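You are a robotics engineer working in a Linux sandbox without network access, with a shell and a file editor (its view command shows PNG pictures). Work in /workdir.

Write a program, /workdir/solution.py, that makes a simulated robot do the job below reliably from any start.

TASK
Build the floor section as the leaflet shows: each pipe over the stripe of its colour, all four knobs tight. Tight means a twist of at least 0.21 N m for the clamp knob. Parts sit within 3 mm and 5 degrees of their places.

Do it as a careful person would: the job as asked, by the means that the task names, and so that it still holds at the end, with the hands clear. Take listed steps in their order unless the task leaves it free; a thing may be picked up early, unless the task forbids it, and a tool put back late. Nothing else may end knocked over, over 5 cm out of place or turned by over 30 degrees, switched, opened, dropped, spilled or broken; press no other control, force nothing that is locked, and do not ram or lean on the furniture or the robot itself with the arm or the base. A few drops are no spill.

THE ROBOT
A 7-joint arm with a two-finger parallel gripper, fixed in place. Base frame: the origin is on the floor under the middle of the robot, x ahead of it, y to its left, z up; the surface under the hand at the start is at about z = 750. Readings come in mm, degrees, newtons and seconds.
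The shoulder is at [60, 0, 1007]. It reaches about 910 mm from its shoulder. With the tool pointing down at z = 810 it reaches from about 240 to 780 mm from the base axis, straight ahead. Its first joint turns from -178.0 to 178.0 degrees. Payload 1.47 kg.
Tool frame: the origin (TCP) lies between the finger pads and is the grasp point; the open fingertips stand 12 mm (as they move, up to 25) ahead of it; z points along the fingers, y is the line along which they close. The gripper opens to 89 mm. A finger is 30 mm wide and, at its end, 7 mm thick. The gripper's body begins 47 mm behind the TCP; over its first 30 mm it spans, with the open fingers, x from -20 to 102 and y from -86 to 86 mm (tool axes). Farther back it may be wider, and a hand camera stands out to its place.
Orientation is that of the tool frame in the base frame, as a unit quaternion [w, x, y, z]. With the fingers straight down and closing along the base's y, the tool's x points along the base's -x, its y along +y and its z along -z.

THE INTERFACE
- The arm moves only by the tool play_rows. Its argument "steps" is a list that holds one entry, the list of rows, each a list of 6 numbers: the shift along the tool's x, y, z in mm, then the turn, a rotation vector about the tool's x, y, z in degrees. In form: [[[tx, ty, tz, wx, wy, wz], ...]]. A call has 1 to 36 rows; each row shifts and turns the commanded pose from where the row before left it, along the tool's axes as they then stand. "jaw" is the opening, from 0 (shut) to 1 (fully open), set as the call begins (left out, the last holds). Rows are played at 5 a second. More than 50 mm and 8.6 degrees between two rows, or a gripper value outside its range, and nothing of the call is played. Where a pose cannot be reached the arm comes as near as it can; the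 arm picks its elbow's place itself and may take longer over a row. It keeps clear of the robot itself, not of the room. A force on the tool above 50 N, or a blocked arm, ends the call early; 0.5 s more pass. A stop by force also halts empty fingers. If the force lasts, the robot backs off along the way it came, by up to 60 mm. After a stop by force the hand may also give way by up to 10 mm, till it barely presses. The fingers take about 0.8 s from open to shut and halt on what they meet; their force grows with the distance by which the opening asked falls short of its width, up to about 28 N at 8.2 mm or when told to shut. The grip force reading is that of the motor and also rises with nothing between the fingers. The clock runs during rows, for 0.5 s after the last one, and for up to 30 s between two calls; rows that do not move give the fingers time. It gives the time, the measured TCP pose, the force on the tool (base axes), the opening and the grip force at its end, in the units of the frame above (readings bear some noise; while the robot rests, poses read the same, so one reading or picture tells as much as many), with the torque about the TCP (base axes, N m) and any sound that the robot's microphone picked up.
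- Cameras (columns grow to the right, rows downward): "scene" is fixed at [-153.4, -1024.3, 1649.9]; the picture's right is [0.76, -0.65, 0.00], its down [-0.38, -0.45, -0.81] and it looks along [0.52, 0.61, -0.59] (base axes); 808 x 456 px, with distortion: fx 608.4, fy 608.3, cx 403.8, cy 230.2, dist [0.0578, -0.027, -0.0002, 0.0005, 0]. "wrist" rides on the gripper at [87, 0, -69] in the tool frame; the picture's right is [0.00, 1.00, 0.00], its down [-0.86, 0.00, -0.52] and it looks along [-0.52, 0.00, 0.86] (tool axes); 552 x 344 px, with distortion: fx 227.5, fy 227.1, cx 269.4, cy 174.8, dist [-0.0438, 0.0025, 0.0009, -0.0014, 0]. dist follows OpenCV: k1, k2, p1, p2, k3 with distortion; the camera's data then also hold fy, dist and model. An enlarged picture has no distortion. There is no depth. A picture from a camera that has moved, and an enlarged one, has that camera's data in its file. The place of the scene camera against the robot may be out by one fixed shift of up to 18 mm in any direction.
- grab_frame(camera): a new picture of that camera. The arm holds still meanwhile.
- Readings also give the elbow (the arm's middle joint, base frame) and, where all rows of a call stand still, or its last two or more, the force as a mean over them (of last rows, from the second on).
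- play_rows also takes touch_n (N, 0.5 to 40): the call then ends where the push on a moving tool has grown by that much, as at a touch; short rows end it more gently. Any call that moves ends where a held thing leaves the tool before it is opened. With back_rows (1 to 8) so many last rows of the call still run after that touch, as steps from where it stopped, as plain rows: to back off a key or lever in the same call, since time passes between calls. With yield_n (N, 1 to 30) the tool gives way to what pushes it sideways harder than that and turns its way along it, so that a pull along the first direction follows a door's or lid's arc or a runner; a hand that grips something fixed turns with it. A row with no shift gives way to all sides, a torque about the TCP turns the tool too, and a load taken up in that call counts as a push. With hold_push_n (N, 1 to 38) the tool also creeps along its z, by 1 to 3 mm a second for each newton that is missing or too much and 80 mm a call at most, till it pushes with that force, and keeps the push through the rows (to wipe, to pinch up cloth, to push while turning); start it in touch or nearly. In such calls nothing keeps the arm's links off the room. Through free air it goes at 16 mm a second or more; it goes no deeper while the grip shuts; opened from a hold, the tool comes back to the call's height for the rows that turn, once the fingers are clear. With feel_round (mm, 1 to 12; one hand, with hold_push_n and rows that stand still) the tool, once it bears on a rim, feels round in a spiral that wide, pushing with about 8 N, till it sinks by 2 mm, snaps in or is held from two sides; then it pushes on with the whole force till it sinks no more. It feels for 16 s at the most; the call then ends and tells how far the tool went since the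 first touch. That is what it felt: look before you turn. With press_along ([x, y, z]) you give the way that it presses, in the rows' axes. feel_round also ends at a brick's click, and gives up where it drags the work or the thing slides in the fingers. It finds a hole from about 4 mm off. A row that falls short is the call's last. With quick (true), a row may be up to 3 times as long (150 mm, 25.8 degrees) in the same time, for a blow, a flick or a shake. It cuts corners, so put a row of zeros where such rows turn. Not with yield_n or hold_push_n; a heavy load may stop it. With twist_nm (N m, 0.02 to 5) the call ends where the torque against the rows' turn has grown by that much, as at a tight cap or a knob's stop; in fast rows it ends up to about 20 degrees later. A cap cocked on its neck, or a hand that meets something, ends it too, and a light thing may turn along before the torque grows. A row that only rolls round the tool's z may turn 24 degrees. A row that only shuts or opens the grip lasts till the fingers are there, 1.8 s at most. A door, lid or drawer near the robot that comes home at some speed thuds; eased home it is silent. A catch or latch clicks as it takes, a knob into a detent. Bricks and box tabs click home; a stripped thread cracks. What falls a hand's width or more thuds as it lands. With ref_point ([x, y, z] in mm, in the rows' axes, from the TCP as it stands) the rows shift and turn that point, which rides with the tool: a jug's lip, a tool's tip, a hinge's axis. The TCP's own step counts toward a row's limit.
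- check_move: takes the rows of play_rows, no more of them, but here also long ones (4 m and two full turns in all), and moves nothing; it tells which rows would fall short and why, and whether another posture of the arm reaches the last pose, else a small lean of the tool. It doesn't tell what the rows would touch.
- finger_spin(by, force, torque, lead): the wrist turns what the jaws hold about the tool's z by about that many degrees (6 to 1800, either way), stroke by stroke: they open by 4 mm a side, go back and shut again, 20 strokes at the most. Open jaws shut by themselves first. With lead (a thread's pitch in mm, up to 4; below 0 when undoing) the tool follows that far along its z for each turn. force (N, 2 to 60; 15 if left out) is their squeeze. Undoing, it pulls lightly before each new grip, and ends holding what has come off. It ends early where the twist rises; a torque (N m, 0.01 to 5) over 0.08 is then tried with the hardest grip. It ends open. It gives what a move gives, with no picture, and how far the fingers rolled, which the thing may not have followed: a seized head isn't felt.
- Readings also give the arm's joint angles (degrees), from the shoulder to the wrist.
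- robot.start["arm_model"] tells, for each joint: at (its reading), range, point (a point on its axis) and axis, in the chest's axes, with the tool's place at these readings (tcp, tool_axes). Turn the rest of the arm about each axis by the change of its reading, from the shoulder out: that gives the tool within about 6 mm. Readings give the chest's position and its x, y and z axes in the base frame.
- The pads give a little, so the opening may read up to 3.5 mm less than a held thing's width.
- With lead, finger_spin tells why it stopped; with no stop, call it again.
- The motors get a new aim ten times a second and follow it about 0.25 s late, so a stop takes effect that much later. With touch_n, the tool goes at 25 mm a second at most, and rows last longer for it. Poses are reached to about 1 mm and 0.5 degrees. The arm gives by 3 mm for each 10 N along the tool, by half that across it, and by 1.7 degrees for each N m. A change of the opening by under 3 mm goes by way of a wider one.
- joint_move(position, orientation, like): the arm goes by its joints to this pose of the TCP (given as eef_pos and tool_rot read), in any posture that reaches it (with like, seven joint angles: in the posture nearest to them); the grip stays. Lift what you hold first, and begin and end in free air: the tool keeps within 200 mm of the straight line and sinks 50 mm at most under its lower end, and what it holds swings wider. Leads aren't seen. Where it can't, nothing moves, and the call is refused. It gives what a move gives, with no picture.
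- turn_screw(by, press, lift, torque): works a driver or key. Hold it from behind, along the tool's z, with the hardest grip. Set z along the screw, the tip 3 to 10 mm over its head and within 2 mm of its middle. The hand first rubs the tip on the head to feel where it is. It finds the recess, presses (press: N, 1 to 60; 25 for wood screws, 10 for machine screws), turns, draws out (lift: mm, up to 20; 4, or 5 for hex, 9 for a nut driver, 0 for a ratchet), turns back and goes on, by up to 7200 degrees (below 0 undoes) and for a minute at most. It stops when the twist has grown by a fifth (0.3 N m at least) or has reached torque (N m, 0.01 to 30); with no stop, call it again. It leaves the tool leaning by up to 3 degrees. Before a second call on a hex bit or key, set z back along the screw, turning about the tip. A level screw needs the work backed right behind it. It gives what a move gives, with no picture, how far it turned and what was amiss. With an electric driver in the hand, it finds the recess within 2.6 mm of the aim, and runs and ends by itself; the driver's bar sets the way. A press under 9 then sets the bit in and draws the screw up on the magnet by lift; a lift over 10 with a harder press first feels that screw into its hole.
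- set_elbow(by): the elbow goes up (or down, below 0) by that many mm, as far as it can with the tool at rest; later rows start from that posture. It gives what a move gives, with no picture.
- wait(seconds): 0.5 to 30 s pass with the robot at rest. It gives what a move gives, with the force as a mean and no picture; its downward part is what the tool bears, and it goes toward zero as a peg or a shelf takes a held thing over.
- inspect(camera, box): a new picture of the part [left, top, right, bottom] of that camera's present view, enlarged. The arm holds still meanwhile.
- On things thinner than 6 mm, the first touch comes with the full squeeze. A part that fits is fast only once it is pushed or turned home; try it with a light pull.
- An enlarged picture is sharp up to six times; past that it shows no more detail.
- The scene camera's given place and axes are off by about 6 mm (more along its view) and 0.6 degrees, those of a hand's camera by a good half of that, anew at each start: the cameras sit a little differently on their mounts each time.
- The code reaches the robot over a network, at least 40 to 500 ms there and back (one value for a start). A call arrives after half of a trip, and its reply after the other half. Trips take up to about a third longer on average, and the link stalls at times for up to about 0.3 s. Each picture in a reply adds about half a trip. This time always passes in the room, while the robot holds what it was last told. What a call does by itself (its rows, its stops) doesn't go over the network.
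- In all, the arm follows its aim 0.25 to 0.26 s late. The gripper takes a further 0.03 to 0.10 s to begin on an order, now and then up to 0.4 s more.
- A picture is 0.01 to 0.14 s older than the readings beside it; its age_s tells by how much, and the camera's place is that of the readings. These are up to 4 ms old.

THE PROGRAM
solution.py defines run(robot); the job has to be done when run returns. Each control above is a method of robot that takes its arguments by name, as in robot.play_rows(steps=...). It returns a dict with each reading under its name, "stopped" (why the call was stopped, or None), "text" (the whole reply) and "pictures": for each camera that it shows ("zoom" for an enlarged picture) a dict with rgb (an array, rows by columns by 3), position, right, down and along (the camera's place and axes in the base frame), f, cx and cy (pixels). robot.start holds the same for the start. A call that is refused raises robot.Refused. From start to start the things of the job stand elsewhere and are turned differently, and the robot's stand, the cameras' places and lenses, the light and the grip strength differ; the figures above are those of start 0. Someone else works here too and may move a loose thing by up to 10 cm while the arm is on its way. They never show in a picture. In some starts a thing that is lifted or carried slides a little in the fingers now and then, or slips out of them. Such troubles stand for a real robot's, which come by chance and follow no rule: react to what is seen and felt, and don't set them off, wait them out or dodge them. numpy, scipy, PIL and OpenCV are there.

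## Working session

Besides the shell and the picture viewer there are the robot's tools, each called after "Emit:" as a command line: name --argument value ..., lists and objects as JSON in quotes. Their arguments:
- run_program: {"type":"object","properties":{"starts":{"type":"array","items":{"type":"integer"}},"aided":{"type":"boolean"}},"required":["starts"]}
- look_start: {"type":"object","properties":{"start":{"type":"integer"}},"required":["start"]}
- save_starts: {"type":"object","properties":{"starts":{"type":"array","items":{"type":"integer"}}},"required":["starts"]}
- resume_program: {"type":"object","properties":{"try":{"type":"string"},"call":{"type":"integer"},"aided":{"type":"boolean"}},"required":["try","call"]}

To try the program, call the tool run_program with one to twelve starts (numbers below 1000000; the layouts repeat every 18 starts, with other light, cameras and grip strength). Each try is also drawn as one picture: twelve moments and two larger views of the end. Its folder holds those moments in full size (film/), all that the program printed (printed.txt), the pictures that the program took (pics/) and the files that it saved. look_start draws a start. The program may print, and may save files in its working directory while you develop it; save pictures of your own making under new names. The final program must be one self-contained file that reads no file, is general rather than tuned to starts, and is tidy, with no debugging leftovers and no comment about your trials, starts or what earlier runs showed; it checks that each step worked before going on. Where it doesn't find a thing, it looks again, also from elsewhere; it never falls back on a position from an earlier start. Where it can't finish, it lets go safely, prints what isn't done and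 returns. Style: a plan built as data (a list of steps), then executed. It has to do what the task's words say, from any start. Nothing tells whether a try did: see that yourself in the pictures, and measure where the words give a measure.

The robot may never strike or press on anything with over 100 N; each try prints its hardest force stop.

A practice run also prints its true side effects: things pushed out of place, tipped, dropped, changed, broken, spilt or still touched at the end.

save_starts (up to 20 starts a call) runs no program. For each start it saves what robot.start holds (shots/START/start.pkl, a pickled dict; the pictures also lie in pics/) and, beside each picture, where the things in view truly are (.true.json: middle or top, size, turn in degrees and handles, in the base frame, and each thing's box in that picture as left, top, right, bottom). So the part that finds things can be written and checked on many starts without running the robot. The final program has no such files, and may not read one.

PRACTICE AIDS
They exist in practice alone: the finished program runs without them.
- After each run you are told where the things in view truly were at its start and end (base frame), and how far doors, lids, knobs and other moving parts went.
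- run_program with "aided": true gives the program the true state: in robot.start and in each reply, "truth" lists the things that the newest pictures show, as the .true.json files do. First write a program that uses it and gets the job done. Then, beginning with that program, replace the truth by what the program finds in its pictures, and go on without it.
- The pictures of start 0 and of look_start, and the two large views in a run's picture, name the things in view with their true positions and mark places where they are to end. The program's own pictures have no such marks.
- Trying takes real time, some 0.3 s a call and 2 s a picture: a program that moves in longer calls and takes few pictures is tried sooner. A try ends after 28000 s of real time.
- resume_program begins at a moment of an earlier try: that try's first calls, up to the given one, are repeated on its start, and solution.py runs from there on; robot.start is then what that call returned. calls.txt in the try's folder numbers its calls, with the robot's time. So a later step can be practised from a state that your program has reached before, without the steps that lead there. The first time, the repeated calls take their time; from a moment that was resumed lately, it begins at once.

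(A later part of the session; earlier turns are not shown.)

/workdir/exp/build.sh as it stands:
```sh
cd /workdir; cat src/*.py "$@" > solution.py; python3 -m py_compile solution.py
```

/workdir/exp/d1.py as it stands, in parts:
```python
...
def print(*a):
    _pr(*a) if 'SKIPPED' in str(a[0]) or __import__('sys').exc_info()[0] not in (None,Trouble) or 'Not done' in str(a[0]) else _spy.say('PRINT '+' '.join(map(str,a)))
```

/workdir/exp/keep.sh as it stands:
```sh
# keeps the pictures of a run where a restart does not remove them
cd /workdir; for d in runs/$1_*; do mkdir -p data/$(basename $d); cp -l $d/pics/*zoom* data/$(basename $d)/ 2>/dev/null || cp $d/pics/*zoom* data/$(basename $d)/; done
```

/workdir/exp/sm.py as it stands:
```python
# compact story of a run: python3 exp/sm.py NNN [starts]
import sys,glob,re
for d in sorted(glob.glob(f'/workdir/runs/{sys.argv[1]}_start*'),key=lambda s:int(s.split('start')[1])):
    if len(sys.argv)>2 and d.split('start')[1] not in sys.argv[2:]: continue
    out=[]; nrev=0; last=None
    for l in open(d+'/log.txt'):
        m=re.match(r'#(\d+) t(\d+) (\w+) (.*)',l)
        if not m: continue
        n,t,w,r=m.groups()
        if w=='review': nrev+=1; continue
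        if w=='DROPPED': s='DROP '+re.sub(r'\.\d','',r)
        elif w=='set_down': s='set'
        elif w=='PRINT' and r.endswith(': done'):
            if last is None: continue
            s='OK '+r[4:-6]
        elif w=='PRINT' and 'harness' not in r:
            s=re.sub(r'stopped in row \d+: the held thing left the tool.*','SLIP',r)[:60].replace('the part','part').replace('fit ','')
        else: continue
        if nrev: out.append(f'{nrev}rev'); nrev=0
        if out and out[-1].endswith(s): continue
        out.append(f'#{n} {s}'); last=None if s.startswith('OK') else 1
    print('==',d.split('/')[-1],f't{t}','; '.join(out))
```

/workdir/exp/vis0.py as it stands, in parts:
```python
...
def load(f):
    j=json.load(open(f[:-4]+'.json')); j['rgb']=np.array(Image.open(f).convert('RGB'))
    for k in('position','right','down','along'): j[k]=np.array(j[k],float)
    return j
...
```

View /workdir/pics/m.png

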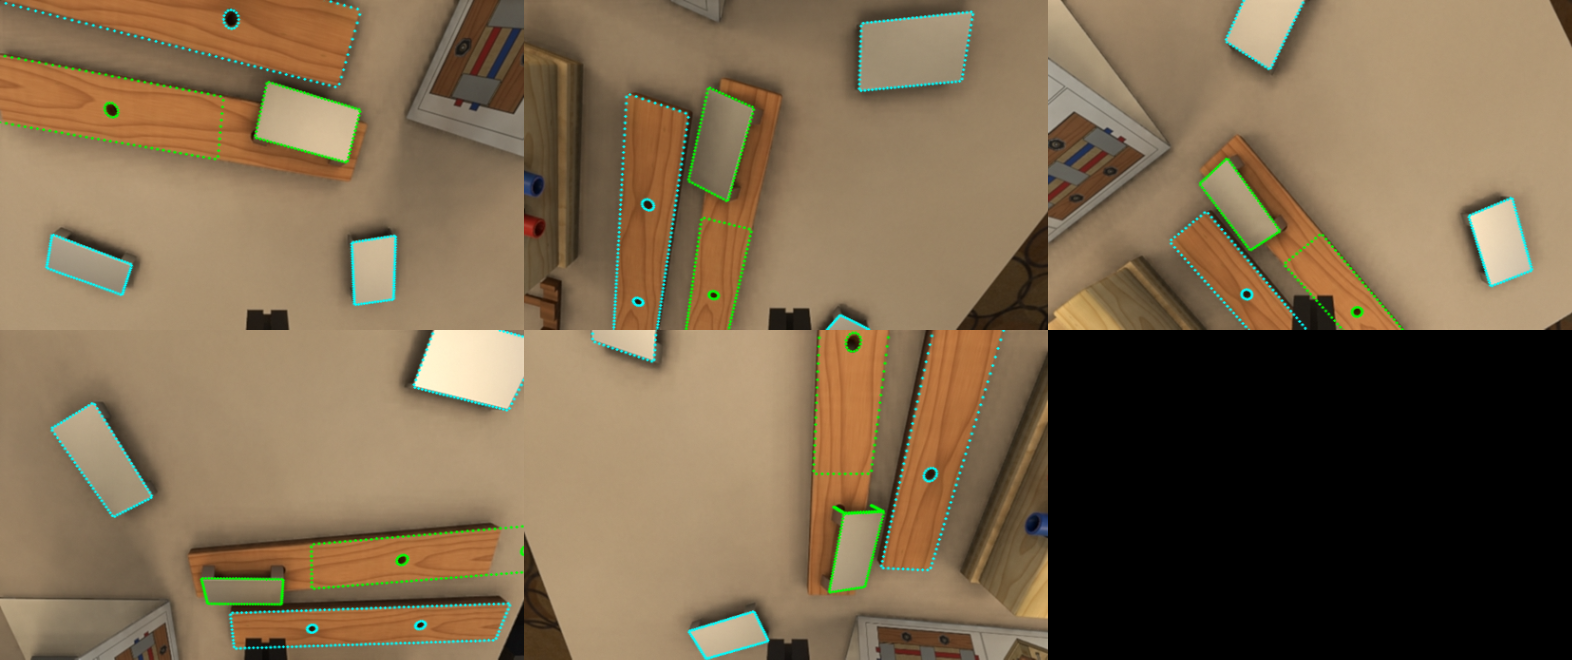

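```bash
cd /workdir; cat > exp/t1.py <<'E'
import pickle,numpy as np,itertools
D=pickle.load(open('/workdir/data/fits_gua_joi.pkl','rb'))
for kind in ('guard','joist'):
    C=[(s,o) for s,o in D if s[2]==kind]; print(kind,len(C),'with truth',sum(1 for s,o in C if s[3]),'true fit exists',sum(any(f[3] for f in o) for s,o in C))
    def ev(thr,lo,w,cb,show=False):
        ok=wrong=miss=phantom=0
        for s,o in C:
            sc=lambda f:(f[0]+f[2]*w)*f[1]/(f[1]+4)+cb*np.log(min(f[1],600)/200)
            c=[f for f in o if sc(f)>=thr and f[2]>lo]
            if not c:
                miss+=bool(s[3]) and any(f[3] for f in o)
                if show and s[3] and any(f[3] for f in o): print('  miss',s[:2],[np.round(f[:3],2).tolist() for f in o if f[3]][:2])
                continue
            b=max(c,key=lambda f:sc(f)+.1*(np.abs(f[5][2,:3]).max()>.99999))
            if b[3]: ok+=1
            elif b[4]<40:
                wrong+=1
                if show: print('  wrong',s[:2],np.round(b[:3],2),round(b[4]),[np.round(f[:3],2).tolist() for f in o if f[3]][:2])
            else:
                phantom+=1
                if show: print('  phantom',s[:2],np.round(b[:3],2),round(b[4]),[np.round(f[:3],2).tolist() for f in o if f[3]][:2])
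        return ok,wrong,miss,phantom
    print('now',ev(.68,-.15 if kind=='guard' else 0,.5,0,True))
    R=[(ev(*p),p) for p in itertools.product((.6,.64,.68,.72),(-.3,-.15,0),(.3,.5,.7),(0,.03,.06,.1))]
    for r in sorted(R,key=lambda r:-(r[0][0]-r[0][3]*.7-r[0][1]*.3))[:8]: print(r)
E
python3 exp/t1.py
```

```text
guard 118 with truth 97 true fit exists 85
  phantom ('021_start24', 984) [8.00e-01 5.41e+02 1.90e-01] 189 []
  phantom ('021_start24', 1335) [  0.86 488.     0.85] 999 []
  phantom ('024_start49', 376) [  0.85 110.    -0.  ] 308 []
  phantom ('026_start57', 438) [  0.84 398.     0.41] 223 []
  wrong ('026_start57', 946) [  0.55 427.     0.64] 18 []
  wrong ('026_start57', 1228) [  0.59 207.     0.61] 19 []
  wrong ('026_start60', 413) [  0.79 423.     0.46] 13 []
  phantom ('026_start60', 530) [  0.84 488.     0.66] 999 []
  miss ('026_start68', 426) [[0.74, 461.0, -0.15], [0.74, 461.0, -0.15]]
  wrong ('026_start69', 629) [7.80e-01 3.34e+02 1.00e-02] 9 []
  phantom ('026_start69', 739) [ 9.0e-01  4.9e+01 -1.0e-02] 999 []
now (84, 4, 1, 6)
((85, 4, 0, 5), (0.72, -0.3, 0.3, 0.1))
((85, 4, 0, 5), (0.72, -0.3, 0.5, 0.1))
((85, 4, 0, 6), (0.68, -0.3, 0.3, 0.03))
((85, 4, 0, 6), (0.68, -0.3, 0.5, 0.03))
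((85, 4, 0, 6), (0.72, -0.3, 0.3, 0.06))
((84, 4, 1, 5), (0.72, -0.3, 0.7, 0.1))
((84, 4, 1, 5), (0.72, -0.15, 0.3, 0.1))
((84, 4, 1, 5), (0.72, -0.15, 0.5, 0.1))
joist 66 with truth 57 true fit exists 54
now (54, 0, 0, 0)
((54, 0, 0, 0), (0.6, -0.3, 0.3, 0))
((54, 0, 0, 0), (0.6, -0.3, 0.3, 0.03))
((54, 0, 0, 0), (0.6, -0.3, 0.3, 0.06))
((54, 0, 0, 0), (0.6, -0.3, 0.3, 0.1))
((54, 0, 0, 0), (0.6, -0.3, 0.5, 0))
((54, 0, 0, 0), (0.6, -0.3, 0.5, 0.03))
((54, 0, 0, 0), (0.6, -0.3, 0.5, 0.06))
((54, 0, 0, 0), (0.6, -0.3, 0.5, 0.1))
```

```bash
cd /workdir; sh exp/build.sh exp/log.py; rm -rf src_v030; cp -r src src_v030
```

```text
(no output)
```

Emit:
run_program --starts '[84,85,86,87,88,89,90,95,99,101,106,97]'

```text
start 84: the program ran to its end; ended at 1684 s after 634 calls; force stops 0; side effects: none; picture: runs/030_start84/film.png
truly, at the start (base frame, mm): floor section base middle [496.0, 69.0, 808.0], turned -97.0 degrees; fluted dowel middle [470.0, 477.0, 770.0], turned 142.0 degrees; fluted dowel middle [275.0, 312.0, 770.0], turned -142.0 degrees; fluted dowel middle [311.0, 242.0, 770.0], turned -108.0 degrees; fluted dowel middle [262.0, 247.0, 770.0], turned -107.0 degrees; fluted dowel middle [251.0, 67.0, 770.0], turned 128.0 degrees; fluted dowel middle [272.0, 562.0, 770.0], turned 9.0 degrees; notched joist middle [509.0, 288.0, 781.0], turned -90.0 degrees; pipe guard middle [398.0, -429.0, 759.0], turned -36.0 degrees; notched joist middle [560.0, 362.0, 781.0], turned -82.0 degrees; pipe guard middle [544.0, -359.0, 759.0], turned -177.0 degrees; notched joist middle [592.0, 436.0, 781.0], turned -87.0 degrees; pipe guard middle [691.0, -354.0, 759.0], turned 27.0 degrees; red pipe middle [300.0, 55.0, 766.0], turned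 -90.0 degrees; blue pipe middle [346.0, 55.0, 766.0], turned -90.0 degrees; floor batten middle [447.0, -161.0, 759.0], turned -2.0 degrees
truly, at the end (base frame, mm): floor section base middle [496.0, 69.0, 808.0], turned -97.0 degrees; notched joist middle [511.0, 193.0, 807.0], turned -97.0 degrees; pipe guard middle [481.0, -55.0, 832.0], turned 83.0 degrees; notched joist middle [496.0, 69.0, 807.0], turned -97.0 degrees; pipe guard middle [510.0, 193.0, 832.0], turned -97.0 degrees; notched joist middle [481.0, -55.0, 807.0], turned -97.0 degrees; pipe guard middle [496.0, 70.0, 832.0], turned 83.0 degrees; red pipe middle [479.0, 72.0, 830.0], turned -97.0 degrees; blue pipe middle [514.0, 66.0, 830.0], turned -97.0 degrees; floor batten middle [428.0, 78.0, 848.0], turned 83.0 degrees; floor batten middle [563.0, 62.0, 848.0], turned 83.0 degrees; clamp knob middle [570.0, 121.0, 867.0], turned 124.0 degrees; clamp knob middle [556.0, 2.0, 867.0], turned -52.0 degrees; clamp knob middle [421.0, 18.0, 867.0], turned -151.0 degrees; clamp knob middle [435.0, 137.0, 867.0], turned -69.0 degrees; leaflet middle [746.0, 51.0, 883.0], turned -95.0 degrees
#375 t650 fit batten 1: stopped in row 8: the held thing left the tool; the commanded pose is now the measured one
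#396 t698 fit batten 1: stopped in row 8: the held thing left the tool; the commanded pose is now the measured one
#634 t1684 The floor section is built.
calls 634 pics 149 clock 1684.1 cpu 102

start 85: the program ran to its end; ended at 1511 s after 586 calls; force stops 0; side effects: none; picture: runs/030_start85/film.png
truly, at the start (base frame, mm): floor section base middle [517.0, 32.0, 808.0], turned -87.0 degrees; fluted dowel middle [256.0, 426.0, 770.0], turned 38.0 degrees; fluted dowel middle [391.0, 203.0, 770.0], turned 96.0 degrees; fluted dowel middle [428.0, 507.0, 770.0], turned 120.0 degrees; fluted dowel middle [684.0, 273.0, 770.0], turned 36.0 degrees; fluted dowel middle [470.0, 375.0, 770.0], turned -16.0 degrees; fluted dowel middle [277.0, 372.0, 770.0], turned 78.0 degrees; notched joist middle [515.0, 237.0, 781.0], turned -89.0 degrees; pipe guard middle [656.0, -468.0, 759.0], turned 91.0 degrees; notched joist middle [515.0, 315.0, 781.0], turned -91.0 degrees; pipe guard middle [391.0, -384.0, 759.0], turned -89.0 degrees; notched joist middle [686.0, 433.0, 781.0], turned -24.0 degrees; pipe guard middle [577.0, -393.0, 759.0], turned 100.0 degrees; red pipe middle [290.0, 31.0, 766.0], turned -91.0 degrees; blue pipe middle [336.0, 30.0, 766.0], turned -91.0 degrees; floor batten middle [466.0, -213.0, 759.0], turned -2.0 degrees
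truly, at the end (base frame, mm): floor section base middle [517.0, 32.0, 808.0], turned -88.0 degrees; notched joist middle [512.0, 156.0, 807.0], turned -88.0 degrees; pipe guard middle [522.0, -93.0, 832.0], turned 92.0 degrees; notched joist middle [517.0, 32.0, 807.0], turned -88.0 degrees; pipe guard middle [518.0, 32.0, 832.0], turned -88.0 degrees; notched joist middle [522.0, -93.0, 807.0], turned -88.0 degrees; pipe guard middle [511.0, 156.0, 832.0], turned 92.0 degrees; red pipe middle [499.0, 32.0, 830.0], turned -88.0 degrees; blue pipe middle [535.0, 32.0, 830.0], turned -88.0 degrees; floor batten middle [584.0, 35.0, 848.0], turned 92.0 degrees; floor batten middle [449.0, 30.0, 848.0], turned 92.0 degrees; clamp knob middle [451.0, -31.0, 867.0], turned -47.0 degrees; clamp knob middle [587.0, -26.0, 867.0], turned 12.0 degrees; clamp knob middle [583.0, 94.0, 867.0], turned -141.0 degrees; clamp knob middle [447.0, 89.0, 867.0], turned 38.0 degrees; leaflet middle [745.0, 23.0, 883.0], turned -94.0 degrees
#586 t1510 The floor section is built.
calls 586 pics 137 clock 1510.5 cpu 92

start 86: the program ran to its end; ended at 1129 s after 499 calls; force stops 0; side effects: none; picture: runs/030_start86/film.png
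truly, at the start (base frame, mm): floor section base middle [477.0, -50.0, 808.0], turned -91.0 degrees; fluted dowel middle [332.0, 157.0, 770.0], turned -22.0 degrees; fluted dowel middle [293.0, 417.0, 770.0], turned 21.0 degrees; fluted dowel middle [295.0, 148.0, 770.0], turned 174.0 degrees; fluted dowel middle [307.0, 373.0, 770.0], turned -44.0 degrees; fluted dowel middle [427.0, 132.0, 770.0], turned -49.0 degrees; fluted dowel middle [196.0, 208.0, 770.0], turned 27.0 degrees; notched joist middle [465.0, 187.0, 781.0], turned -89.0 degrees; pipe guard middle [278.0, -446.0, 759.0], turned -145.0 degrees; notched joist middle [533.0, 253.0, 781.0], turned -93.0 degrees; pipe guard middle [493.0, -435.0, 759.0], turned 72.0 degrees; notched joist middle [551.0, 375.0, 781.0], turned -91.0 degrees; pipe guard middle [554.0, -530.0, 759.0], turned 1.0 degrees; red pipe middle [240.0, -50.0, 766.0], turned -91.0 degrees; blue pipe middle [286.0, -50.0, 766.0], turned -91.0 degrees; floor batten middle [381.0, -261.0, 759.0], turned -3.0 degrees
truly, at the end (base frame, mm): floor section base middle [477.0, -51.0, 808.0], turned -91.0 degrees; notched joist middle [480.0, 74.0, 807.0], turned -91.0 degrees; pipe guard middle [477.0, -51.0, 832.0], turned -91.0 degrees; notched joist middle [478.0, -51.0, 807.0], turned -91.0 degrees; pipe guard middle [479.0, 73.0, 832.0], turned 89.0 degrees; notched joist middle [476.0, -176.0, 807.0], turned -91.0 degrees; pipe guard middle [476.0, -176.0, 832.0], turned 89.0 degrees; red pipe middle [459.0, -51.0, 830.0], turned -91.0 degrees; blue pipe middle [495.0, -52.0, 830.0], turned -91.0 degrees; floor batten middle [546.0, -52.0, 848.0], turned -91.0 degrees; floor batten middle [410.0, -49.0, 848.0], turned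 -91.0 degrees; clamp knob middle [383.0, 361.0, 760.0], turned -94.0 degrees; clamp knob middle [546.0, 8.0, 867.0], turned 80.0 degrees; clamp knob middle [545.0, -112.0, 867.0], turned -145.0 degrees; clamp knob middle [251.0, 444.0, 760.0], turned -76.0 degrees; leaflet middle [692.0, -59.0, 883.0], turned -90.0 degrees
#265 t458 fit joist 3: the fingers closed to 0 mm, not to 38
#498 t1112 fit knob 3: there is no clear way for the hand
#498 t1112 fit knob 3: there is no clear way for the hand
#498 t1112 fit knob 3: there is no clear way for the hand
#498 t1112 fit knob 3: there is no clear way for the hand
#498 t1112 fit knob 3: there is no clear way for the hand
#498 t1112 fit knob 3: there is no clear way for the hand
#498 t1112 fit knob 3: there is no clear way for the hand
#498 t1112 fit knob 3: there is no clear way for the hand
#498 t1112 fit knob 3: there is no clear way for the hand
#498 t1112 fit knob 3: there is no clear way for the hand
#498 t1112 fit knob 3: there is no clear way for the hand
#498 t1112 fit knob 3: there is no clear way for the hand
#498 t1112 fit knob 3: there is no clear way for the hand
#498 t1112 fit knob 3: there is no clear way for the hand
#498 t1112 fit knob 3: there is no clear way for the hand
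#498 t1112 fit knob 3: there is no clear way for the hand
#498 t1112 fit knob 3: there is no clear way for the hand
#498 t1112 fit knob 3: there is no clear way for the hand
#498 t1112 fit knob 3: there is no clear way for the hand
#498 t1112 fit knob 3: there is no clear way for the hand
#498 t1112 fit knob 3: there is no clear way for the hand
#498 t1112 fit knob 3: there is no clear way for the hand
#498 t1112 fit knob 3: there is no clear way for the hand
#498 t1112 fit knob 3: there is no clear way for the hand
#499 t1129 Not done: fit knob 3, fit knob 4, tighten knob 1, tighten knob 2, tighten knob 3, tighten knob 4, inspect the section
calls 499 pics 131 clock 1129.1 cpu 120

start 87: the program ran to its end; ended at 1848 s after 672 calls; force stops 0; side effects: none; picture: runs/030_start87/film.png
truly, at the start (base frame, mm): floor section base middle [445.0, 57.0, 808.0], turned -88.0 degrees; fluted dowel middle [637.0, 433.0, 770.0], turned -23.0 degrees; fluted dowel middle [381.0, 242.0, 770.0], turned 139.0 degrees; fluted dowel middle [256.0, 490.0, 770.0], turned 101.0 degrees; fluted dowel middle [219.0, 290.0, 770.0], turned -33.0 degrees; fluted dowel middle [382.0, 517.0, 770.0], turned -162.0 degrees; fluted dowel middle [300.0, 546.0, 770.0], turned -87.0 degrees; notched joist middle [459.0, 296.0, 781.0], turned -87.0 degrees; pipe guard middle [242.0, -290.0, 759.0], turned 8.0 degrees; notched joist middle [531.0, 379.0, 781.0], turned -86.0 degrees; pipe guard middle [309.0, -411.0, 759.0], turned -45.0 degrees; notched joist middle [465.0, 443.0, 781.0], turned -90.0 degrees; pipe guard middle [596.0, -342.0, 759.0], turned -168.0 degrees; red pipe middle [246.0, 78.0, 766.0], turned -85.0 degrees; blue pipe middle [292.0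, 82.0, 766.0], turned -85.0 degrees; floor batten middle [370.0, -152.0, 759.0], turned -1.0 degrees
truly, at the end (base frame, mm): floor section base middle [444.0, 58.0, 808.0], turned -87.0 degrees; notched joist middle [437.0, 183.0, 807.0], turned -87.0 degrees; pipe guard middle [436.0, 183.0, 832.0], turned 93.0 degrees; notched joist middle [444.0, 58.0, 807.0], turned -87.0 degrees; pipe guard middle [449.0, -66.0, 832.0], turned 93.0 degrees; notched joist middle [451.0, -66.0, 807.0], turned -87.0 degrees; pipe guard middle [445.0, 58.0, 832.0], turned -87.0 degrees; red pipe middle [426.0, 57.0, 830.0], turned -87.0 degrees; blue pipe middle [462.0, 60.0, 830.0], turned 93.0 degrees; floor batten middle [376.0, 55.0, 848.0], turned 93.0 degrees; floor batten middle [512.0, 62.0, 848.0], turned -87.0 degrees; clamp knob middle [509.0, 121.0, 867.0], turned 137.0 degrees; clamp knob middle [515.0, 1.0, 867.0], turned 104.0 degrees; clamp knob middle [373.0, 114.0, 867.0], turned -156.0 degrees; clamp knob middle [379.0, -5.0, 867.0], turned -34.0 degrees; leaflet middle [680.0, 81.0, 883.0], turned -90.0 degrees
#338 t620 fit guard 1: the part sits 2.4 mm from its place
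#427 t782 fit red pipe 1: the part sits 2.4 mm from its place
#672 t1848 The floor section is built.
calls 672 pics 150 clock 1847.6 cpu 89

start 88: the program ran to its end; ended at 1711 s after 667 calls; force stops 0; side effects: none; picture: runs/030_start88/film.png
truly, at the start (base frame, mm): floor section base middle [496.0, 20.0, 808.0], turned -95.0 degrees; fluted dowel middle [360.0, 252.0, 755.0], turned 141.0 degrees; fluted dowel middle [474.0, 468.0, 770.0], turned -112.0 degrees; fluted dowel middle [428.0, 302.0, 770.0], turned 139.0 degrees; fluted dowel middle [456.0, 511.0, 770.0], turned 120.0 degrees; fluted dowel middle [377.0, 238.0, 770.0], turned 179.0 degrees; fluted dowel middle [272.0, 202.0, 770.0], turned -175.0 degrees; notched joist middle [567.0, 225.0, 781.0], turned 94.0 degrees; pipe guard middle [385.0, -462.0, 759.0], turned 50.0 degrees; notched joist middle [618.0, 294.0, 781.0], turned -90.0 degrees; pipe guard middle [521.0, -414.0, 759.0], turned 140.0 degrees; notched joist middle [466.0, 351.0, 781.0], turned -92.0 degrees; pipe guard middle [715.0, -393.0, 759.0], turned 137.0 degrees; red pipe middle [307.0, 16.0, 766.0], turned -90.0 degrees; blue pipe middle [353.0, 16.0, 766.0], turned -90.0 degrees; floor batten middle [450.0, -200.0, 759.0], turned 2.0 degrees
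truly, at the end (base frame, mm): floor section base middle [495.0, 20.0, 808.0], turned -95.0 degrees; notched joist middle [506.0, 145.0, 807.0], turned 85.0 degrees; pipe guard middle [495.0, 21.0, 832.0], turned 85.0 degrees; notched joist middle [495.0, 20.0, 807.0], turned -95.0 degrees; pipe guard middle [506.0, 145.0, 832.0], turned -95.0 degrees; notched joist middle [484.0, -104.0, 807.0], turned -95.0 degrees; pipe guard middle [483.0, -104.0, 832.0], turned 85.0 degrees; red pipe middle [477.0, 23.0, 830.0], turned -95.0 degrees; blue pipe middle [512.0, 20.0, 830.0], turned -95.0 degrees; floor batten middle [428.0, 26.0, 848.0], turned 85.0 degrees; floor batten middle [562.0, 14.0, 848.0], turned 85.0 degrees; clamp knob middle [568.0, 74.0, 867.0], turned -146.0 degrees; clamp knob middle [422.0, -34.0, 867.0], turned -51.0 degrees; clamp knob middle [433.0, 86.0, 867.0], turned 95.0 degrees; clamp knob middle [557.0, -46.0, 867.0], turned 130.0 degrees; leaflet middle [748.0, -35.0, 883.0], turned -94.0 degrees
#667 t1710 The floor section is built.
calls 667 pics 151 clock 1710.5 cpu 127

start 89: the program ran to its end; ended at 1598 s after 573 calls; force stops 0; side effects: none; picture: runs/030_start89/film.png
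truly, at the start (base frame, mm): floor section base middle [537.0, 48.0, 808.0], turned -93.0 degrees; fluted dowel middle [268.0, 279.0, 770.0], turned -70.0 degrees; fluted dowel middle [390.0, 514.0, 770.0], turned 83.0 degrees; fluted dowel middle [304.0, 239.0, 770.0], turned -89.0 degrees; fluted dowel middle [473.0, 410.0, 770.0], turned -121.0 degrees; fluted dowel middle [443.0, 502.0, 770.0], turned -154.0 degrees; fluted dowel middle [349.0, 504.0, 770.0], turned -49.0 degrees; notched joist middle [514.0, 258.0, 781.0], turned -87.0 degrees; pipe guard middle [327.0, -281.0, 759.0], turned 16.0 degrees; notched joist middle [546.0, 353.0, 781.0], turned -93.0 degrees; pipe guard middle [507.0, -428.0, 759.0], turned 88.0 degrees; notched joist middle [561.0, 503.0, 781.0], turned -16.0 degrees; pipe guard middle [562.0, -359.0, 759.0], turned -89.0 degrees; red pipe middle [337.0, 46.0, 766.0], turned -82.0 degrees; blue pipe middle [383.0, 52.0, 766.0], turned -82.0 degrees; floor batten middle [434.0, -171.0, 759.0], turned 0.0 degrees
truly, at the end (base frame, mm): floor section base middle [537.0, 48.0, 808.0], turned -93.0 degrees; notched joist middle [543.0, 173.0, 807.0], turned -93.0 degrees; pipe guard middle [543.0, 172.0, 832.0], turned 87.0 degrees; notched joist middle [537.0, 48.0, 807.0], turned -93.0 degrees; pipe guard middle [531.0, -77.0, 832.0], turned 87.0 degrees; notched joist middle [530.0, -77.0, 807.0], turned 87.0 degrees; pipe guard middle [536.0, 48.0, 832.0], turned -93.0 degrees; red pipe middle [519.0, 50.0, 830.0], turned -93.0 degrees; blue pipe middle [555.0, 48.0, 830.0], turned -93.0 degrees; floor batten middle [605.0, 44.0, 848.0], turned 87.0 degrees; floor batten middle [469.0, 51.0, 848.0], turned 87.0 degrees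; clamp knob middle [608.0, 104.0, 867.0], turned -149.0 degrees; clamp knob middle [602.0, -15.0, 867.0], turned 68.0 degrees; clamp knob middle [466.0, -9.0, 867.0], turned 63.0 degrees; clamp knob middle [472.0, 111.0, 867.0], turned 35.0 degrees; leaflet middle [753.0, 72.0, 883.0], turned -89.0 degrees
#573 t1598 The floor section is built.
calls 573 pics 134 clock 1597.5 cpu 87

start 90: the program ran to its end; ended at 1611 s after 629 calls; force stops 0; side effects: none; picture: runs/030_start90/film.png
truly, at the start (base frame, mm): floor section base middle [568.0, -47.0, 808.0], turned -85.0 degrees; fluted dowel middle [420.0, 187.0, 770.0], turned 3.0 degrees; fluted dowel middle [442.0, 423.0, 770.0], turned -107.0 degrees; fluted dowel middle [760.0, 332.0, 770.0], turned -59.0 degrees; fluted dowel middle [492.0, 447.0, 770.0], turned 45.0 degrees; fluted dowel middle [474.0, 250.0, 770.0], turned 153.0 degrees; fluted dowel middle [555.0, 413.0, 770.0], turned -50.0 degrees; notched joist middle [542.0, 167.0, 781.0], turned -86.0 degrees; pipe guard middle [486.0, -413.0, 759.0], turned -95.0 degrees; notched joist middle [643.0, 257.0, 781.0], turned 78.0 degrees; pipe guard middle [647.0, -545.0, 759.0], turned 123.0 degrees; notched joist middle [615.0, 341.0, 781.0], turned -92.0 degrees; pipe guard middle [468.0, -507.0, 759.0], turned 6.0 degrees; red pipe middle [350.0, -45.0, 766.0], turned -90.0 degrees; blue pipe middle [396.0, -45.0, 766.0], turned -90.0 degrees; floor batten middle [516.0, -256.0, 759.0], turned -4.0 degrees
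truly, at the end (base frame, mm): floor section base middle [568.0, -47.0, 808.0], turned -85.0 degrees; notched joist middle [558.0, 77.0, 807.0], turned -85.0 degrees; pipe guard middle [558.0, 78.0, 832.0], turned -85.0 degrees; notched joist middle [569.0, -47.0, 807.0], turned 95.0 degrees; pipe guard middle [580.0, -172.0, 832.0], turned 95.0 degrees; notched joist middle [580.0, -172.0, 807.0], turned -85.0 degrees; pipe guard middle [569.0, -47.0, 832.0], turned 95.0 degrees; red pipe middle [552.0, -49.0, 830.0], turned -85.0 degrees; blue pipe middle [587.0, -46.0, 830.0], turned -85.0 degrees; floor batten middle [501.0, -53.0, 848.0], turned -85.0 degrees; floor batten middle [636.0, -41.0, 848.0], turned -85.0 degrees; clamp knob middle [641.0, -101.0, 867.0], turned -87.0 degrees; clamp knob middle [631.0, 19.0, 867.0], turned 58.0 degrees; clamp knob middle [506.0, -113.0, 867.0], turned 91.0 degrees; clamp knob middle [496.0, 7.0, 867.0], turned -121.0 degrees; leaflet middle [802.0, -33.0, 883.0], turned -89.0 degrees
#629 t1611 The floor section is built.
calls 629 pics 137 clock 1611.3 cpu 90

start 95: the program ran to its end; ended at 1473 s after 588 calls; force stops 0; side effects: none; picture: runs/030_start95/film.png
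truly, at the start (base frame, mm): floor section base middle [547.0, 16.0, 808.0], turned 84.0 degrees; fluted dowel middle [441.0, 403.0, 770.0], turned 50.0 degrees; fluted dowel middle [360.0, 467.0, 770.0], turned 119.0 degrees; fluted dowel middle [399.0, 448.0, 770.0], turned -105.0 degrees; fluted dowel middle [436.0, 375.0, 770.0], turned -16.0 degrees; fluted dowel middle [421.0, 342.0, 770.0], turned -25.0 degrees; fluted dowel middle [371.0, 545.0, 770.0], turned 75.0 degrees; notched joist middle [577.0, 221.0, 781.0], turned -92.0 degrees; pipe guard middle [656.0, -397.0, 759.0], turned -63.0 degrees; notched joist middle [618.0, 311.0, 781.0], turned 97.0 degrees; pipe guard middle [519.0, -359.0, 759.0], turned -30.0 degrees; notched joist middle [565.0, 393.0, 781.0], turned -89.0 degrees; pipe guard middle [731.0, -266.0, 759.0], turned -35.0 degrees; red pipe middle [341.0, 8.0, 766.0], turned -84.0 degrees; blue pipe middle [387.0, 12.0, 766.0], turned -84.0 degrees; floor batten middle [488.0, -233.0, 759.0], turned 5.0 degrees
truly, at the end (base frame, mm): floor section base middle [547.0, 16.0, 808.0], turned 84.0 degrees; notched joist middle [533.0, -108.0, 807.0], turned -96.0 degrees; pipe guard middle [548.0, 16.0, 832.0], turned -96.0 degrees; notched joist middle [547.0, 16.0, 807.0], turned 84.0 degrees; pipe guard middle [535.0, -109.0, 832.0], turned 84.0 degrees; notched joist middle [561.0, 140.0, 807.0], turned -96.0 degrees; pipe guard middle [561.0, 140.0, 832.0], turned -96.0 degrees; red pipe middle [566.0, 14.0, 830.0], turned 84.0 degrees; blue pipe middle [530.0, 18.0, 830.0], turned -96.0 degrees; floor batten middle [480.0, 23.0, 848.0], turned 84.0 degrees; floor batten middle [616.0, 8.0, 848.0], turned 84.0 degrees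; clamp knob middle [622.0, 68.0, 867.0], turned -74.0 degrees; clamp knob middle [473.0, -36.0, 867.0], turned 175.0 degrees; clamp knob middle [608.0, -51.0, 867.0], turned -75.0 degrees; clamp knob middle [486.0, 83.0, 867.0], turned 112.0 degrees; leaflet middle [799.0, 40.0, 883.0], turned -88.0 degrees
#588 t1473 The floor section is built.
calls 588 pics 137 clock 1472.6 cpu 92

start 99: the program ran to its end; ended at 1549 s after 599 calls; force stops 0; side effects: none; picture: runs/030_start99/film.png
truly, at the start (base frame, mm): floor section base middle [467.0, 147.0, 808.0], turned -88.0 degrees; fluted dowel middle [418.0, 423.0, 770.0], turned -169.0 degrees; fluted dowel middle [551.0, 673.0, 770.0], turned -48.0 degrees; fluted dowel middle [328.0, 573.0, 770.0], turned 153.0 degrees; fluted dowel middle [209.0, 440.0, 770.0], turned 78.0 degrees; fluted dowel middle [614.0, 528.0, 770.0], turned -34.0 degrees; fluted dowel middle [301.0, 610.0, 770.0], turned 21.0 degrees; notched joist middle [551.0, 398.0, 781.0], turned -94.0 degrees; pipe guard middle [310.0, -284.0, 759.0], turned 89.0 degrees; notched joist middle [520.0, 480.0, 781.0], turned -94.0 degrees; pipe guard middle [466.0, -279.0, 759.0], turned 9.0 degrees; notched joist middle [465.0, 543.0, 781.0], turned -89.0 degrees; pipe guard middle [611.0, -325.0, 759.0], turned 114.0 degrees; red pipe middle [275.0, 167.0, 766.0], turned -91.0 degrees; blue pipe middle [321.0, 166.0, 766.0], turned -91.0 degrees; floor batten middle [403.0, -48.0, 759.0], turned 0.0 degrees
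truly, at the end (base frame, mm): floor section base middle [466.0, 147.0, 808.0], turned -88.0 degrees; notched joist middle [462.0, 272.0, 807.0], turned -88.0 degrees; pipe guard middle [467.0, 147.0, 832.0], turned 92.0 degrees; notched joist middle [466.0, 147.0, 807.0], turned -88.0 degrees; pipe guard middle [464.0, 272.0, 832.0], turned 92.0 degrees; notched joist middle [469.0, 22.0, 807.0], turned -89.0 degrees; pipe guard middle [471.0, 22.0, 832.0], turned 91.0 degrees; red pipe middle [448.0, 146.0, 830.0], turned -88.0 degrees; blue pipe middle [484.0, 147.0, 830.0], turned 92.0 degrees; floor batten middle [398.0, 145.0, 848.0], turned 92.0 degrees; floor batten middle [534.0, 148.0, 848.0], turned -89.0 degrees; clamp knob middle [532.0, 209.0, 867.0], turned -97.0 degrees; clamp knob middle [396.0, 205.0, 867.0], turned -72.0 degrees; clamp knob middle [536.0, 89.0, 867.0], turned 178.0 degrees; clamp knob middle [400.0, 85.0, 867.0], turned -88.0 degrees; leaflet middle [699.0, 132.0, 883.0], turned -93.0 degrees
#599 t1549 The floor section is built.
calls 599 pics 135 clock 1549.1 cpu 121

start 101: the program ran to its end; ended at 1541 s after 631 calls; force stops 0; side effects: none; picture: runs/030_start101/film.png
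truly, at the start (base frame, mm): floor section base middle [503.0, 107.0, 808.0], turned -93.0 degrees; fluted dowel middle [407.0, 590.0, 770.0], turned 3.0 degrees; fluted dowel middle [404.0, 558.0, 770.0], turned -5.0 degrees; fluted dowel middle [359.0, 318.0, 770.0], turned -81.0 degrees; fluted dowel middle [441.0, 294.0, 770.0], turned -2.0 degrees; fluted dowel middle [656.0, 583.0, 770.0], turned 5.0 degrees; fluted dowel middle [268.0, 250.0, 770.0], turned -150.0 degrees; notched joist middle [504.0, 348.0, 781.0], turned -94.0 degrees; pipe guard middle [402.0, -269.0, 759.0], turned 95.0 degrees; notched joist middle [484.0, 421.0, 781.0], turned -86.0 degrees; pipe guard middle [464.0, -385.0, 759.0], turned -25.0 degrees; notched joist middle [492.0, 504.0, 781.0], turned -91.0 degrees; pipe guard middle [782.0, -163.0, 759.0], turned 168.0 degrees; red pipe middle [300.0, 105.0, 766.0], turned -90.0 degrees; blue pipe middle [346.0, 105.0, 766.0], turned -90.0 degrees; floor batten middle [449.0, -105.0, 759.0], turned -3.0 degrees
truly, at the end (base frame, mm): floor section base middle [503.0, 107.0, 808.0], turned -93.0 degrees; notched joist middle [509.0, 231.0, 807.0], turned -93.0 degrees; pipe guard middle [509.0, 231.0, 832.0], turned 87.0 degrees; notched joist middle [503.0, 107.0, 807.0], turned -93.0 degrees; pipe guard middle [503.0, 106.0, 832.0], turned 87.0 degrees; notched joist middle [497.0, -17.0, 807.0], turned -93.0 degrees; pipe guard middle [496.0, -17.0, 832.0], turned -93.0 degrees; red pipe middle [485.0, 107.0, 830.0], turned -93.0 degrees; blue pipe middle [521.0, 106.0, 830.0], turned -93.0 degrees; floor batten middle [435.0, 110.0, 848.0], turned 87.0 degrees; floor batten middle [570.0, 103.0, 848.0], turned 87.0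 degrees; clamp knob middle [573.0, 163.0, 867.0], turned -20.0 degrees; clamp knob middle [438.0, 170.0, 867.0], turned 51.0 degrees; clamp knob middle [568.0, 43.0, 867.0], turned 5.0 degrees; clamp knob middle [432.0, 50.0, 867.0], turned -101.0 degrees; leaflet middle [750.0, 187.0, 883.0], turned -94.0 degrees
#631 t1541 The floor section is built.
calls 631 pics 137 clock 1541.2 cpu 94

start 106: the program ran to its end; ended at 1679 s after 670 calls; force stops 0; side effects: none; picture: runs/030_start106/film.png
truly, at the start (base frame, mm): floor section base middle [496.0, 20.0, 808.0], turned -95.0 degrees; fluted dowel middle [360.0, 252.0, 755.0], turned 141.0 degrees; fluted dowel middle [474.0, 468.0, 770.0], turned -112.0 degrees; fluted dowel middle [428.0, 302.0, 770.0], turned 139.0 degrees; fluted dowel middle [456.0, 511.0, 770.0], turned 120.0 degrees; fluted dowel middle [377.0, 238.0, 770.0], turned 179.0 degrees; fluted dowel middle [272.0, 202.0, 770.0], turned -175.0 degrees; notched joist middle [567.0, 225.0, 781.0], turned 94.0 degrees; pipe guard middle [385.0, -462.0, 759.0], turned 50.0 degrees; notched joist middle [618.0, 294.0, 781.0], turned -90.0 degrees; pipe guard middle [521.0, -414.0, 759.0], turned 140.0 degrees; notched joist middle [466.0, 351.0, 781.0], turned -92.0 degrees; pipe guard middle [715.0, -393.0, 759.0], turned 137.0 degrees; red pipe middle [307.0, 16.0, 766.0], turned -90.0 degrees; blue pipe middle [353.0, 16.0, 766.0], turned -90.0 degrees; floor batten middle [450.0, -200.0, 759.0], turned 2.0 degrees
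truly, at the end (base frame, mm): floor section base middle [496.0, 20.0, 808.0], turned -95.0 degrees; notched joist middle [506.0, 144.0, 807.0], turned 85.0 degrees; pipe guard middle [497.0, 20.0, 832.0], turned 85.0 degrees; notched joist middle [496.0, 19.0, 807.0], turned -95.0 degrees; pipe guard middle [507.0, 144.0, 832.0], turned -95.0 degrees; notched joist middle [486.0, -105.0, 807.0], turned -95.0 degrees; pipe guard middle [486.0, -105.0, 832.0], turned 85.0 degrees; red pipe middle [478.0, 22.0, 830.0], turned -95.0 degrees; blue pipe middle [514.0, 18.0, 830.0], turned -95.0 degrees; floor batten middle [429.0, 26.0, 848.0], turned 85.0 degrees; floor batten middle [563.0, 14.0, 848.0], turned 85.0 degrees; clamp knob middle [569.0, 74.0, 867.0], turned -87.0 degrees; clamp knob middle [423.0, -34.0, 867.0], turned -50.0 degrees; clamp knob middle [433.0, 85.0, 867.0], turned 157.0 degrees; clamp knob middle [559.0, -46.0, 867.0], turned 128.0 degrees; leaflet middle [748.0, -35.0, 883.0], turned -94.0 degrees
#369 t608 fit guard 2: stopped in row 6: the held thing left the tool; the commanded pose is now the measured one
#496 t816 fit knob 1: the fingers closed to 0 mm, not to 33
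#670 t1679 The floor section is built.
calls 670 pics 158 clock 1679.3 cpu 128

start 97: the program ran to its end; ended at 1731 s after 669 calls; force stops 0; side effects: none; picture: runs/030_start97/film.png
truly, at the start (base frame, mm): floor section base middle [434.0, -11.0, 808.0], turned -91.0 degrees; fluted dowel middle [363.0, 165.0, 770.0], turned 68.0 degrees; fluted dowel middle [336.0, 378.0, 770.0], turned -79.0 degrees; fluted dowel middle [318.0, 265.0, 770.0], turned -16.0 degrees; fluted dowel middle [464.0, 364.0, 770.0], turned 15.0 degrees; fluted dowel middle [365.0, 372.0, 770.0], turned 137.0 degrees; fluted dowel middle [301.0, 194.0, 770.0], turned -23.0 degrees; notched joist middle [498.0, 251.0, 781.0], turned -88.0 degrees; pipe guard middle [723.0, -272.0, 759.0], turned 64.0 degrees; notched joist middle [465.0, 315.0, 781.0], turned -91.0 degrees; pipe guard middle [323.0, -475.0, 759.0], turned -28.0 degrees; notched joist middle [616.0, 458.0, 781.0], turned 54.0 degrees; pipe guard middle [547.0, -378.0, 759.0], turned -139.0 degrees; red pipe middle [252.0, 4.0, 766.0], turned -92.0 degrees; blue pipe middle [298.0, 2.0, 766.0], turned -92.0 degrees; floor batten middle [415.0, -203.0, 759.0], turned 0.0 degrees
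truly, at the end (base frame, mm): floor section base middle [432.0, -10.0, 808.0], turned -91.0 degrees; notched joist middle [436.0, 116.0, 807.0], turned -91.0 degrees; pipe guard middle [430.0, -135.0, 832.0], turned 89.0 degrees; notched joist middle [433.0, -10.0, 807.0], turned -91.0 degrees; pipe guard middle [433.0, -10.0, 832.0], turned 89.0 degrees; notched joist middle [429.0, -135.0, 807.0], turned 88.0 degrees; pipe guard middle [435.0, 115.0, 832.0], turned -91.0 degrees; red pipe middle [415.0, -9.0, 830.0], turned 89.0 degrees; blue pipe middle [450.0, -8.0, 830.0], turned 89.0 degrees; floor batten middle [500.0, -12.0, 848.0], turned -91.0 degrees; floor batten middle [365.0, -8.0, 848.0], turned -91.0 degrees; clamp knob middle [502.0, 49.0, 867.0], turned -155.0 degrees; clamp knob middle [499.0, -71.0, 867.0], turned 76.0 degrees; clamp knob middle [363.0, -68.0, 867.0], turned 17.0 degrees; clamp knob middle [366.0, 52.0, 867.0], turned -47.0 degrees; pipe rest middle [275.0, 3.0, 757.0], turned -92.0 degrees
#266 t434 fit joist 3: the hand touched something 11 mm above the grip
#439 t743 fit batten 1: the part is not where it was seen before
#669 t1731 The floor section is built.
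calls 669 pics 154 clock 1731.3 cpu 113
```

```bash
cd /workdir; sh exp/keep.sh 030; grep -n "" runs/030_start86/log.txt | grep -v "no clear" | tail -32 | cut -c1-330; python3 exp/sm.py 030 | cut -c1-400
```

```text
532:   #474 t944 play_rows 1 {} [324.1, 294.4, 845.2] F[0.8, -0.1, -0.1] op46.9 g0.1 
533:   #475 t949 play_rows 18 {'touch_n': 4.0} [323.1, 294.6, 783.6] F[-1.2, -0.9, -0.1] op46.9 g0.0 
534:   #476 t950 play_rows 1 {'jaw': 0.0} [323.4, 294.2, 784.0] F[-0.5, 0.9, -0.1] op33.0 g27.9 
535:   #477 t952 play_rows 6 {} [323.7, 294.8, 866.9] F[0.2, 0.1, -0.1] op33.0 g28.3 
536:#477 t952 take knob at [323.5 295.4 761.9  -0.4  -0.4  23. ] cost 0.1 held [   0.3   -0.    22.1 -179.8    0.4   -0.4]
537:   #478 t956 play_rows 15 {} [544.7, -111.6, 923.5] F[-0.2, 0.5, -0.3] op33.0 g27.1 
538:#479 t956 track_base True [477.69, -51.13, -90.81]
539:#480 t956 check_hold knob still 0.92 [0.  0.2 0.6] r-0.1 slid 0.92 [0.  0.2 0.6] r-0.1 
540:   #481 t957 play_rows 1 {} [545.0, -111.9, 916.2] F[1.2, -0.6, 1.2] op33.0 g28.1 
541:   #482 t959 play_rows 6 {'touch_n': 4.0} [545.2, -111.8, 903.2] F[0.0, -0.5, -0.1] op33.0 g28.2 
542:   #483 t960 play_rows 1 {} [543.9, -111.8, 904.6] F[-0.1, -0.9, -0.1] op33.0 g28.4 
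543:   #484 t961 play_rows 1 {} [544.9, -111.8, 902.8] F[0.5, 0.3, -0.5] op33.0 g28.1 
544:   #485 t962 play_rows 1 {} [543.7, -112.5, 904.1] F[-0.1, -0.7, 0.1] op33.0 g27.4 
545:#485 t962 home_in [-0.49, 1.03, -0.43, 0.29, 0.06, 0.04] aim [-0.7 -0.3 -0.4 -0.  -0.1 -0.1]
546:   #486 t964 play_rows 7 {'touch_n': 7} [544.0, -111.6, 898.6] F[-0.1, 0.2, 0.7] op33.0 g27.4 ['stopped in row 7: TOUCH']
547:#486 t964 peck (0, 0) gap 5.9 end 3.0
548:   #487 t967 play_rows 10 {} [544.2, -111.4, 898.3] F[-0.9, 2.4, -7.2] op33.0 g28.1 
549:#487 t967 pull -6.6 rose -0.3
550:   #488 t968 play_rows 1 {} [544.2, -111.5, 898.3] F[-3.6, 3.7, -1.4] op33.0 g28.5 
551:   #489 t970 play_rows 1 {'jaw': 0.5280898876404494} [544.5, -111.6, 898.6] F[-1.0, 1.2, 0.2] op47.0 g0.1 
552:   #490 t971 set_elbow  {'by': 200} [544.2, -111.5, 898.3] F[0.4, -0.2, 0.2] op47.0 g0.0 ['out of reach, approached as far as the arm can: row 1']
553:   #491 t973 play_rows 8 {} [545.0, -112.1, 897.2] F[1.0, -0.6, 0.3] op47.0 g0.0 
554:   #492 t1039 finger_spin  {'by': 1440, 'lead': 1.25, 'torque': 0.32} [544.4, -111.9, 893.2] F[0.7, 0.0, -0.1] op47.9 g0.1 ['fingers rolled: 1160.0', 'strokes: 7']
555:   #493 t1040 play_rows 1 {'jaw': 0.5280898876404494} [544.4, -111.9, 893.2] F[0.2, -0.9, -1.0] op47.2 g0.1 
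556:   #494 t1041 set_elbow  {'by': 200} [544.4, -111.9, 893.2] F[-0.5, -0.3, -0.6] op47.2 g0.1 ['out of reach, approached as far as the arm can: row 1']
557:   #495 t1045 play_rows 14 {} [544.4, -111.0, 893.4] F[-0.1, 0.4, -0.3] op47.2 g0.1 
558:   #496 t1109 finger_spin  {'by': 1440, 'lead': 1.25, 'torque': 0.32} [545.1, -111.9, 889.2] F[-0.5, -0.3, 0.4] op48.8 g0.1 ['fingers rolled: 943.0', 'strokes: 7', 'stopped: the twist at the wrist rose to the torque asked for']
559:   #497 t1110 play_rows 1 {'jaw': 0.5280898876404494} [545.1, -111.9, 889.1] F[-1.0, 0.0, 0.6] op46.7 g0.0 
560:   #498 t1112 play_rows 4 {} [544.5, -111.9, 916.1] F[-0.4, 1.2, 0.1] op46.7 g0.0 
561:#498 t1112 PRINT fit knob 2: done
586:   #499 t1129 play_rows 1 {} [545.0, -111.3, 956.0] F[0.4, 0.1, 0.0] op46.7 g0.0 
587:#499 t1129 PRINT Not done: fit knob 3, fit knob 4, tighten knob 1, tighten knob 2, tighten knob 3, tighten knob 4, inspect the section
== 030_start84 t1684 1rev; #375 batten 1: SLIP; 1rev; #396 batten 1: SLIP; 1rev; #429 OK batten 1; #542 set; #573 OK knob 4; 1rev; #634 The floor section is built.
== 030_start85 t1510 2rev; #586 The floor section is built.
== 030_start86 t1129 2rev; #265 joist 3: the fingers closed to 0 mm, not to 38; #284 OK joist 3; 1rev; #498 knob 3: there is no clear way for the hand; #499 Not done: knob 3, knob 4, tighten knob 1, tighten kn
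== 030_start87 t1848 #338 guard 1: part sits 2.4 mm from its place; #360 OK guard 1; 1rev; #427 red pipe 1: part sits 2.4 mm from its place; #440 OK red pipe 1; 2rev; #672 The floor section is built.
== 030_start88 t1710 2rev; #205 set; 1rev; #259 OK dowel 6; 2rev; #667 The floor section is built.
== 030_start89 t1598 2rev; #573 The floor section is built.
== 030_start90 t1611 #353 set; #383 OK guard 3; 2rev; #629 The floor section is built.
== 030_start95 t1473 1rev; #492 set; #524 OK knob 4; 1rev; #588 The floor section is built.
== 030_start97 t1731 2rev; #266 joist 3: the hand touched something 11 mm above the grip; #277 set; #307 OK joist 3; 2rev; #439 batten 1: part is not where it was seen before; #460 OK batten 1; 1rev; #669 The floor section is built.
== 030_start99 t1549 2rev; #599 The floor section is built.
== 030_start101 t1541 1rev; #527 set; #572 OK knob 4; 1rev; #631 The floor section is built.
== 030_start106 t1679 1rev; #191 set; 1rev; #237 OK dowel 6; #369 guard 2: SLIP; 1rev; #403 OK guard 2; 2rev; #496 knob 1: the fingers closed to 0 mm, not to 33; #523 OK knob 1; 1rev; #670 The floor section is built.
```

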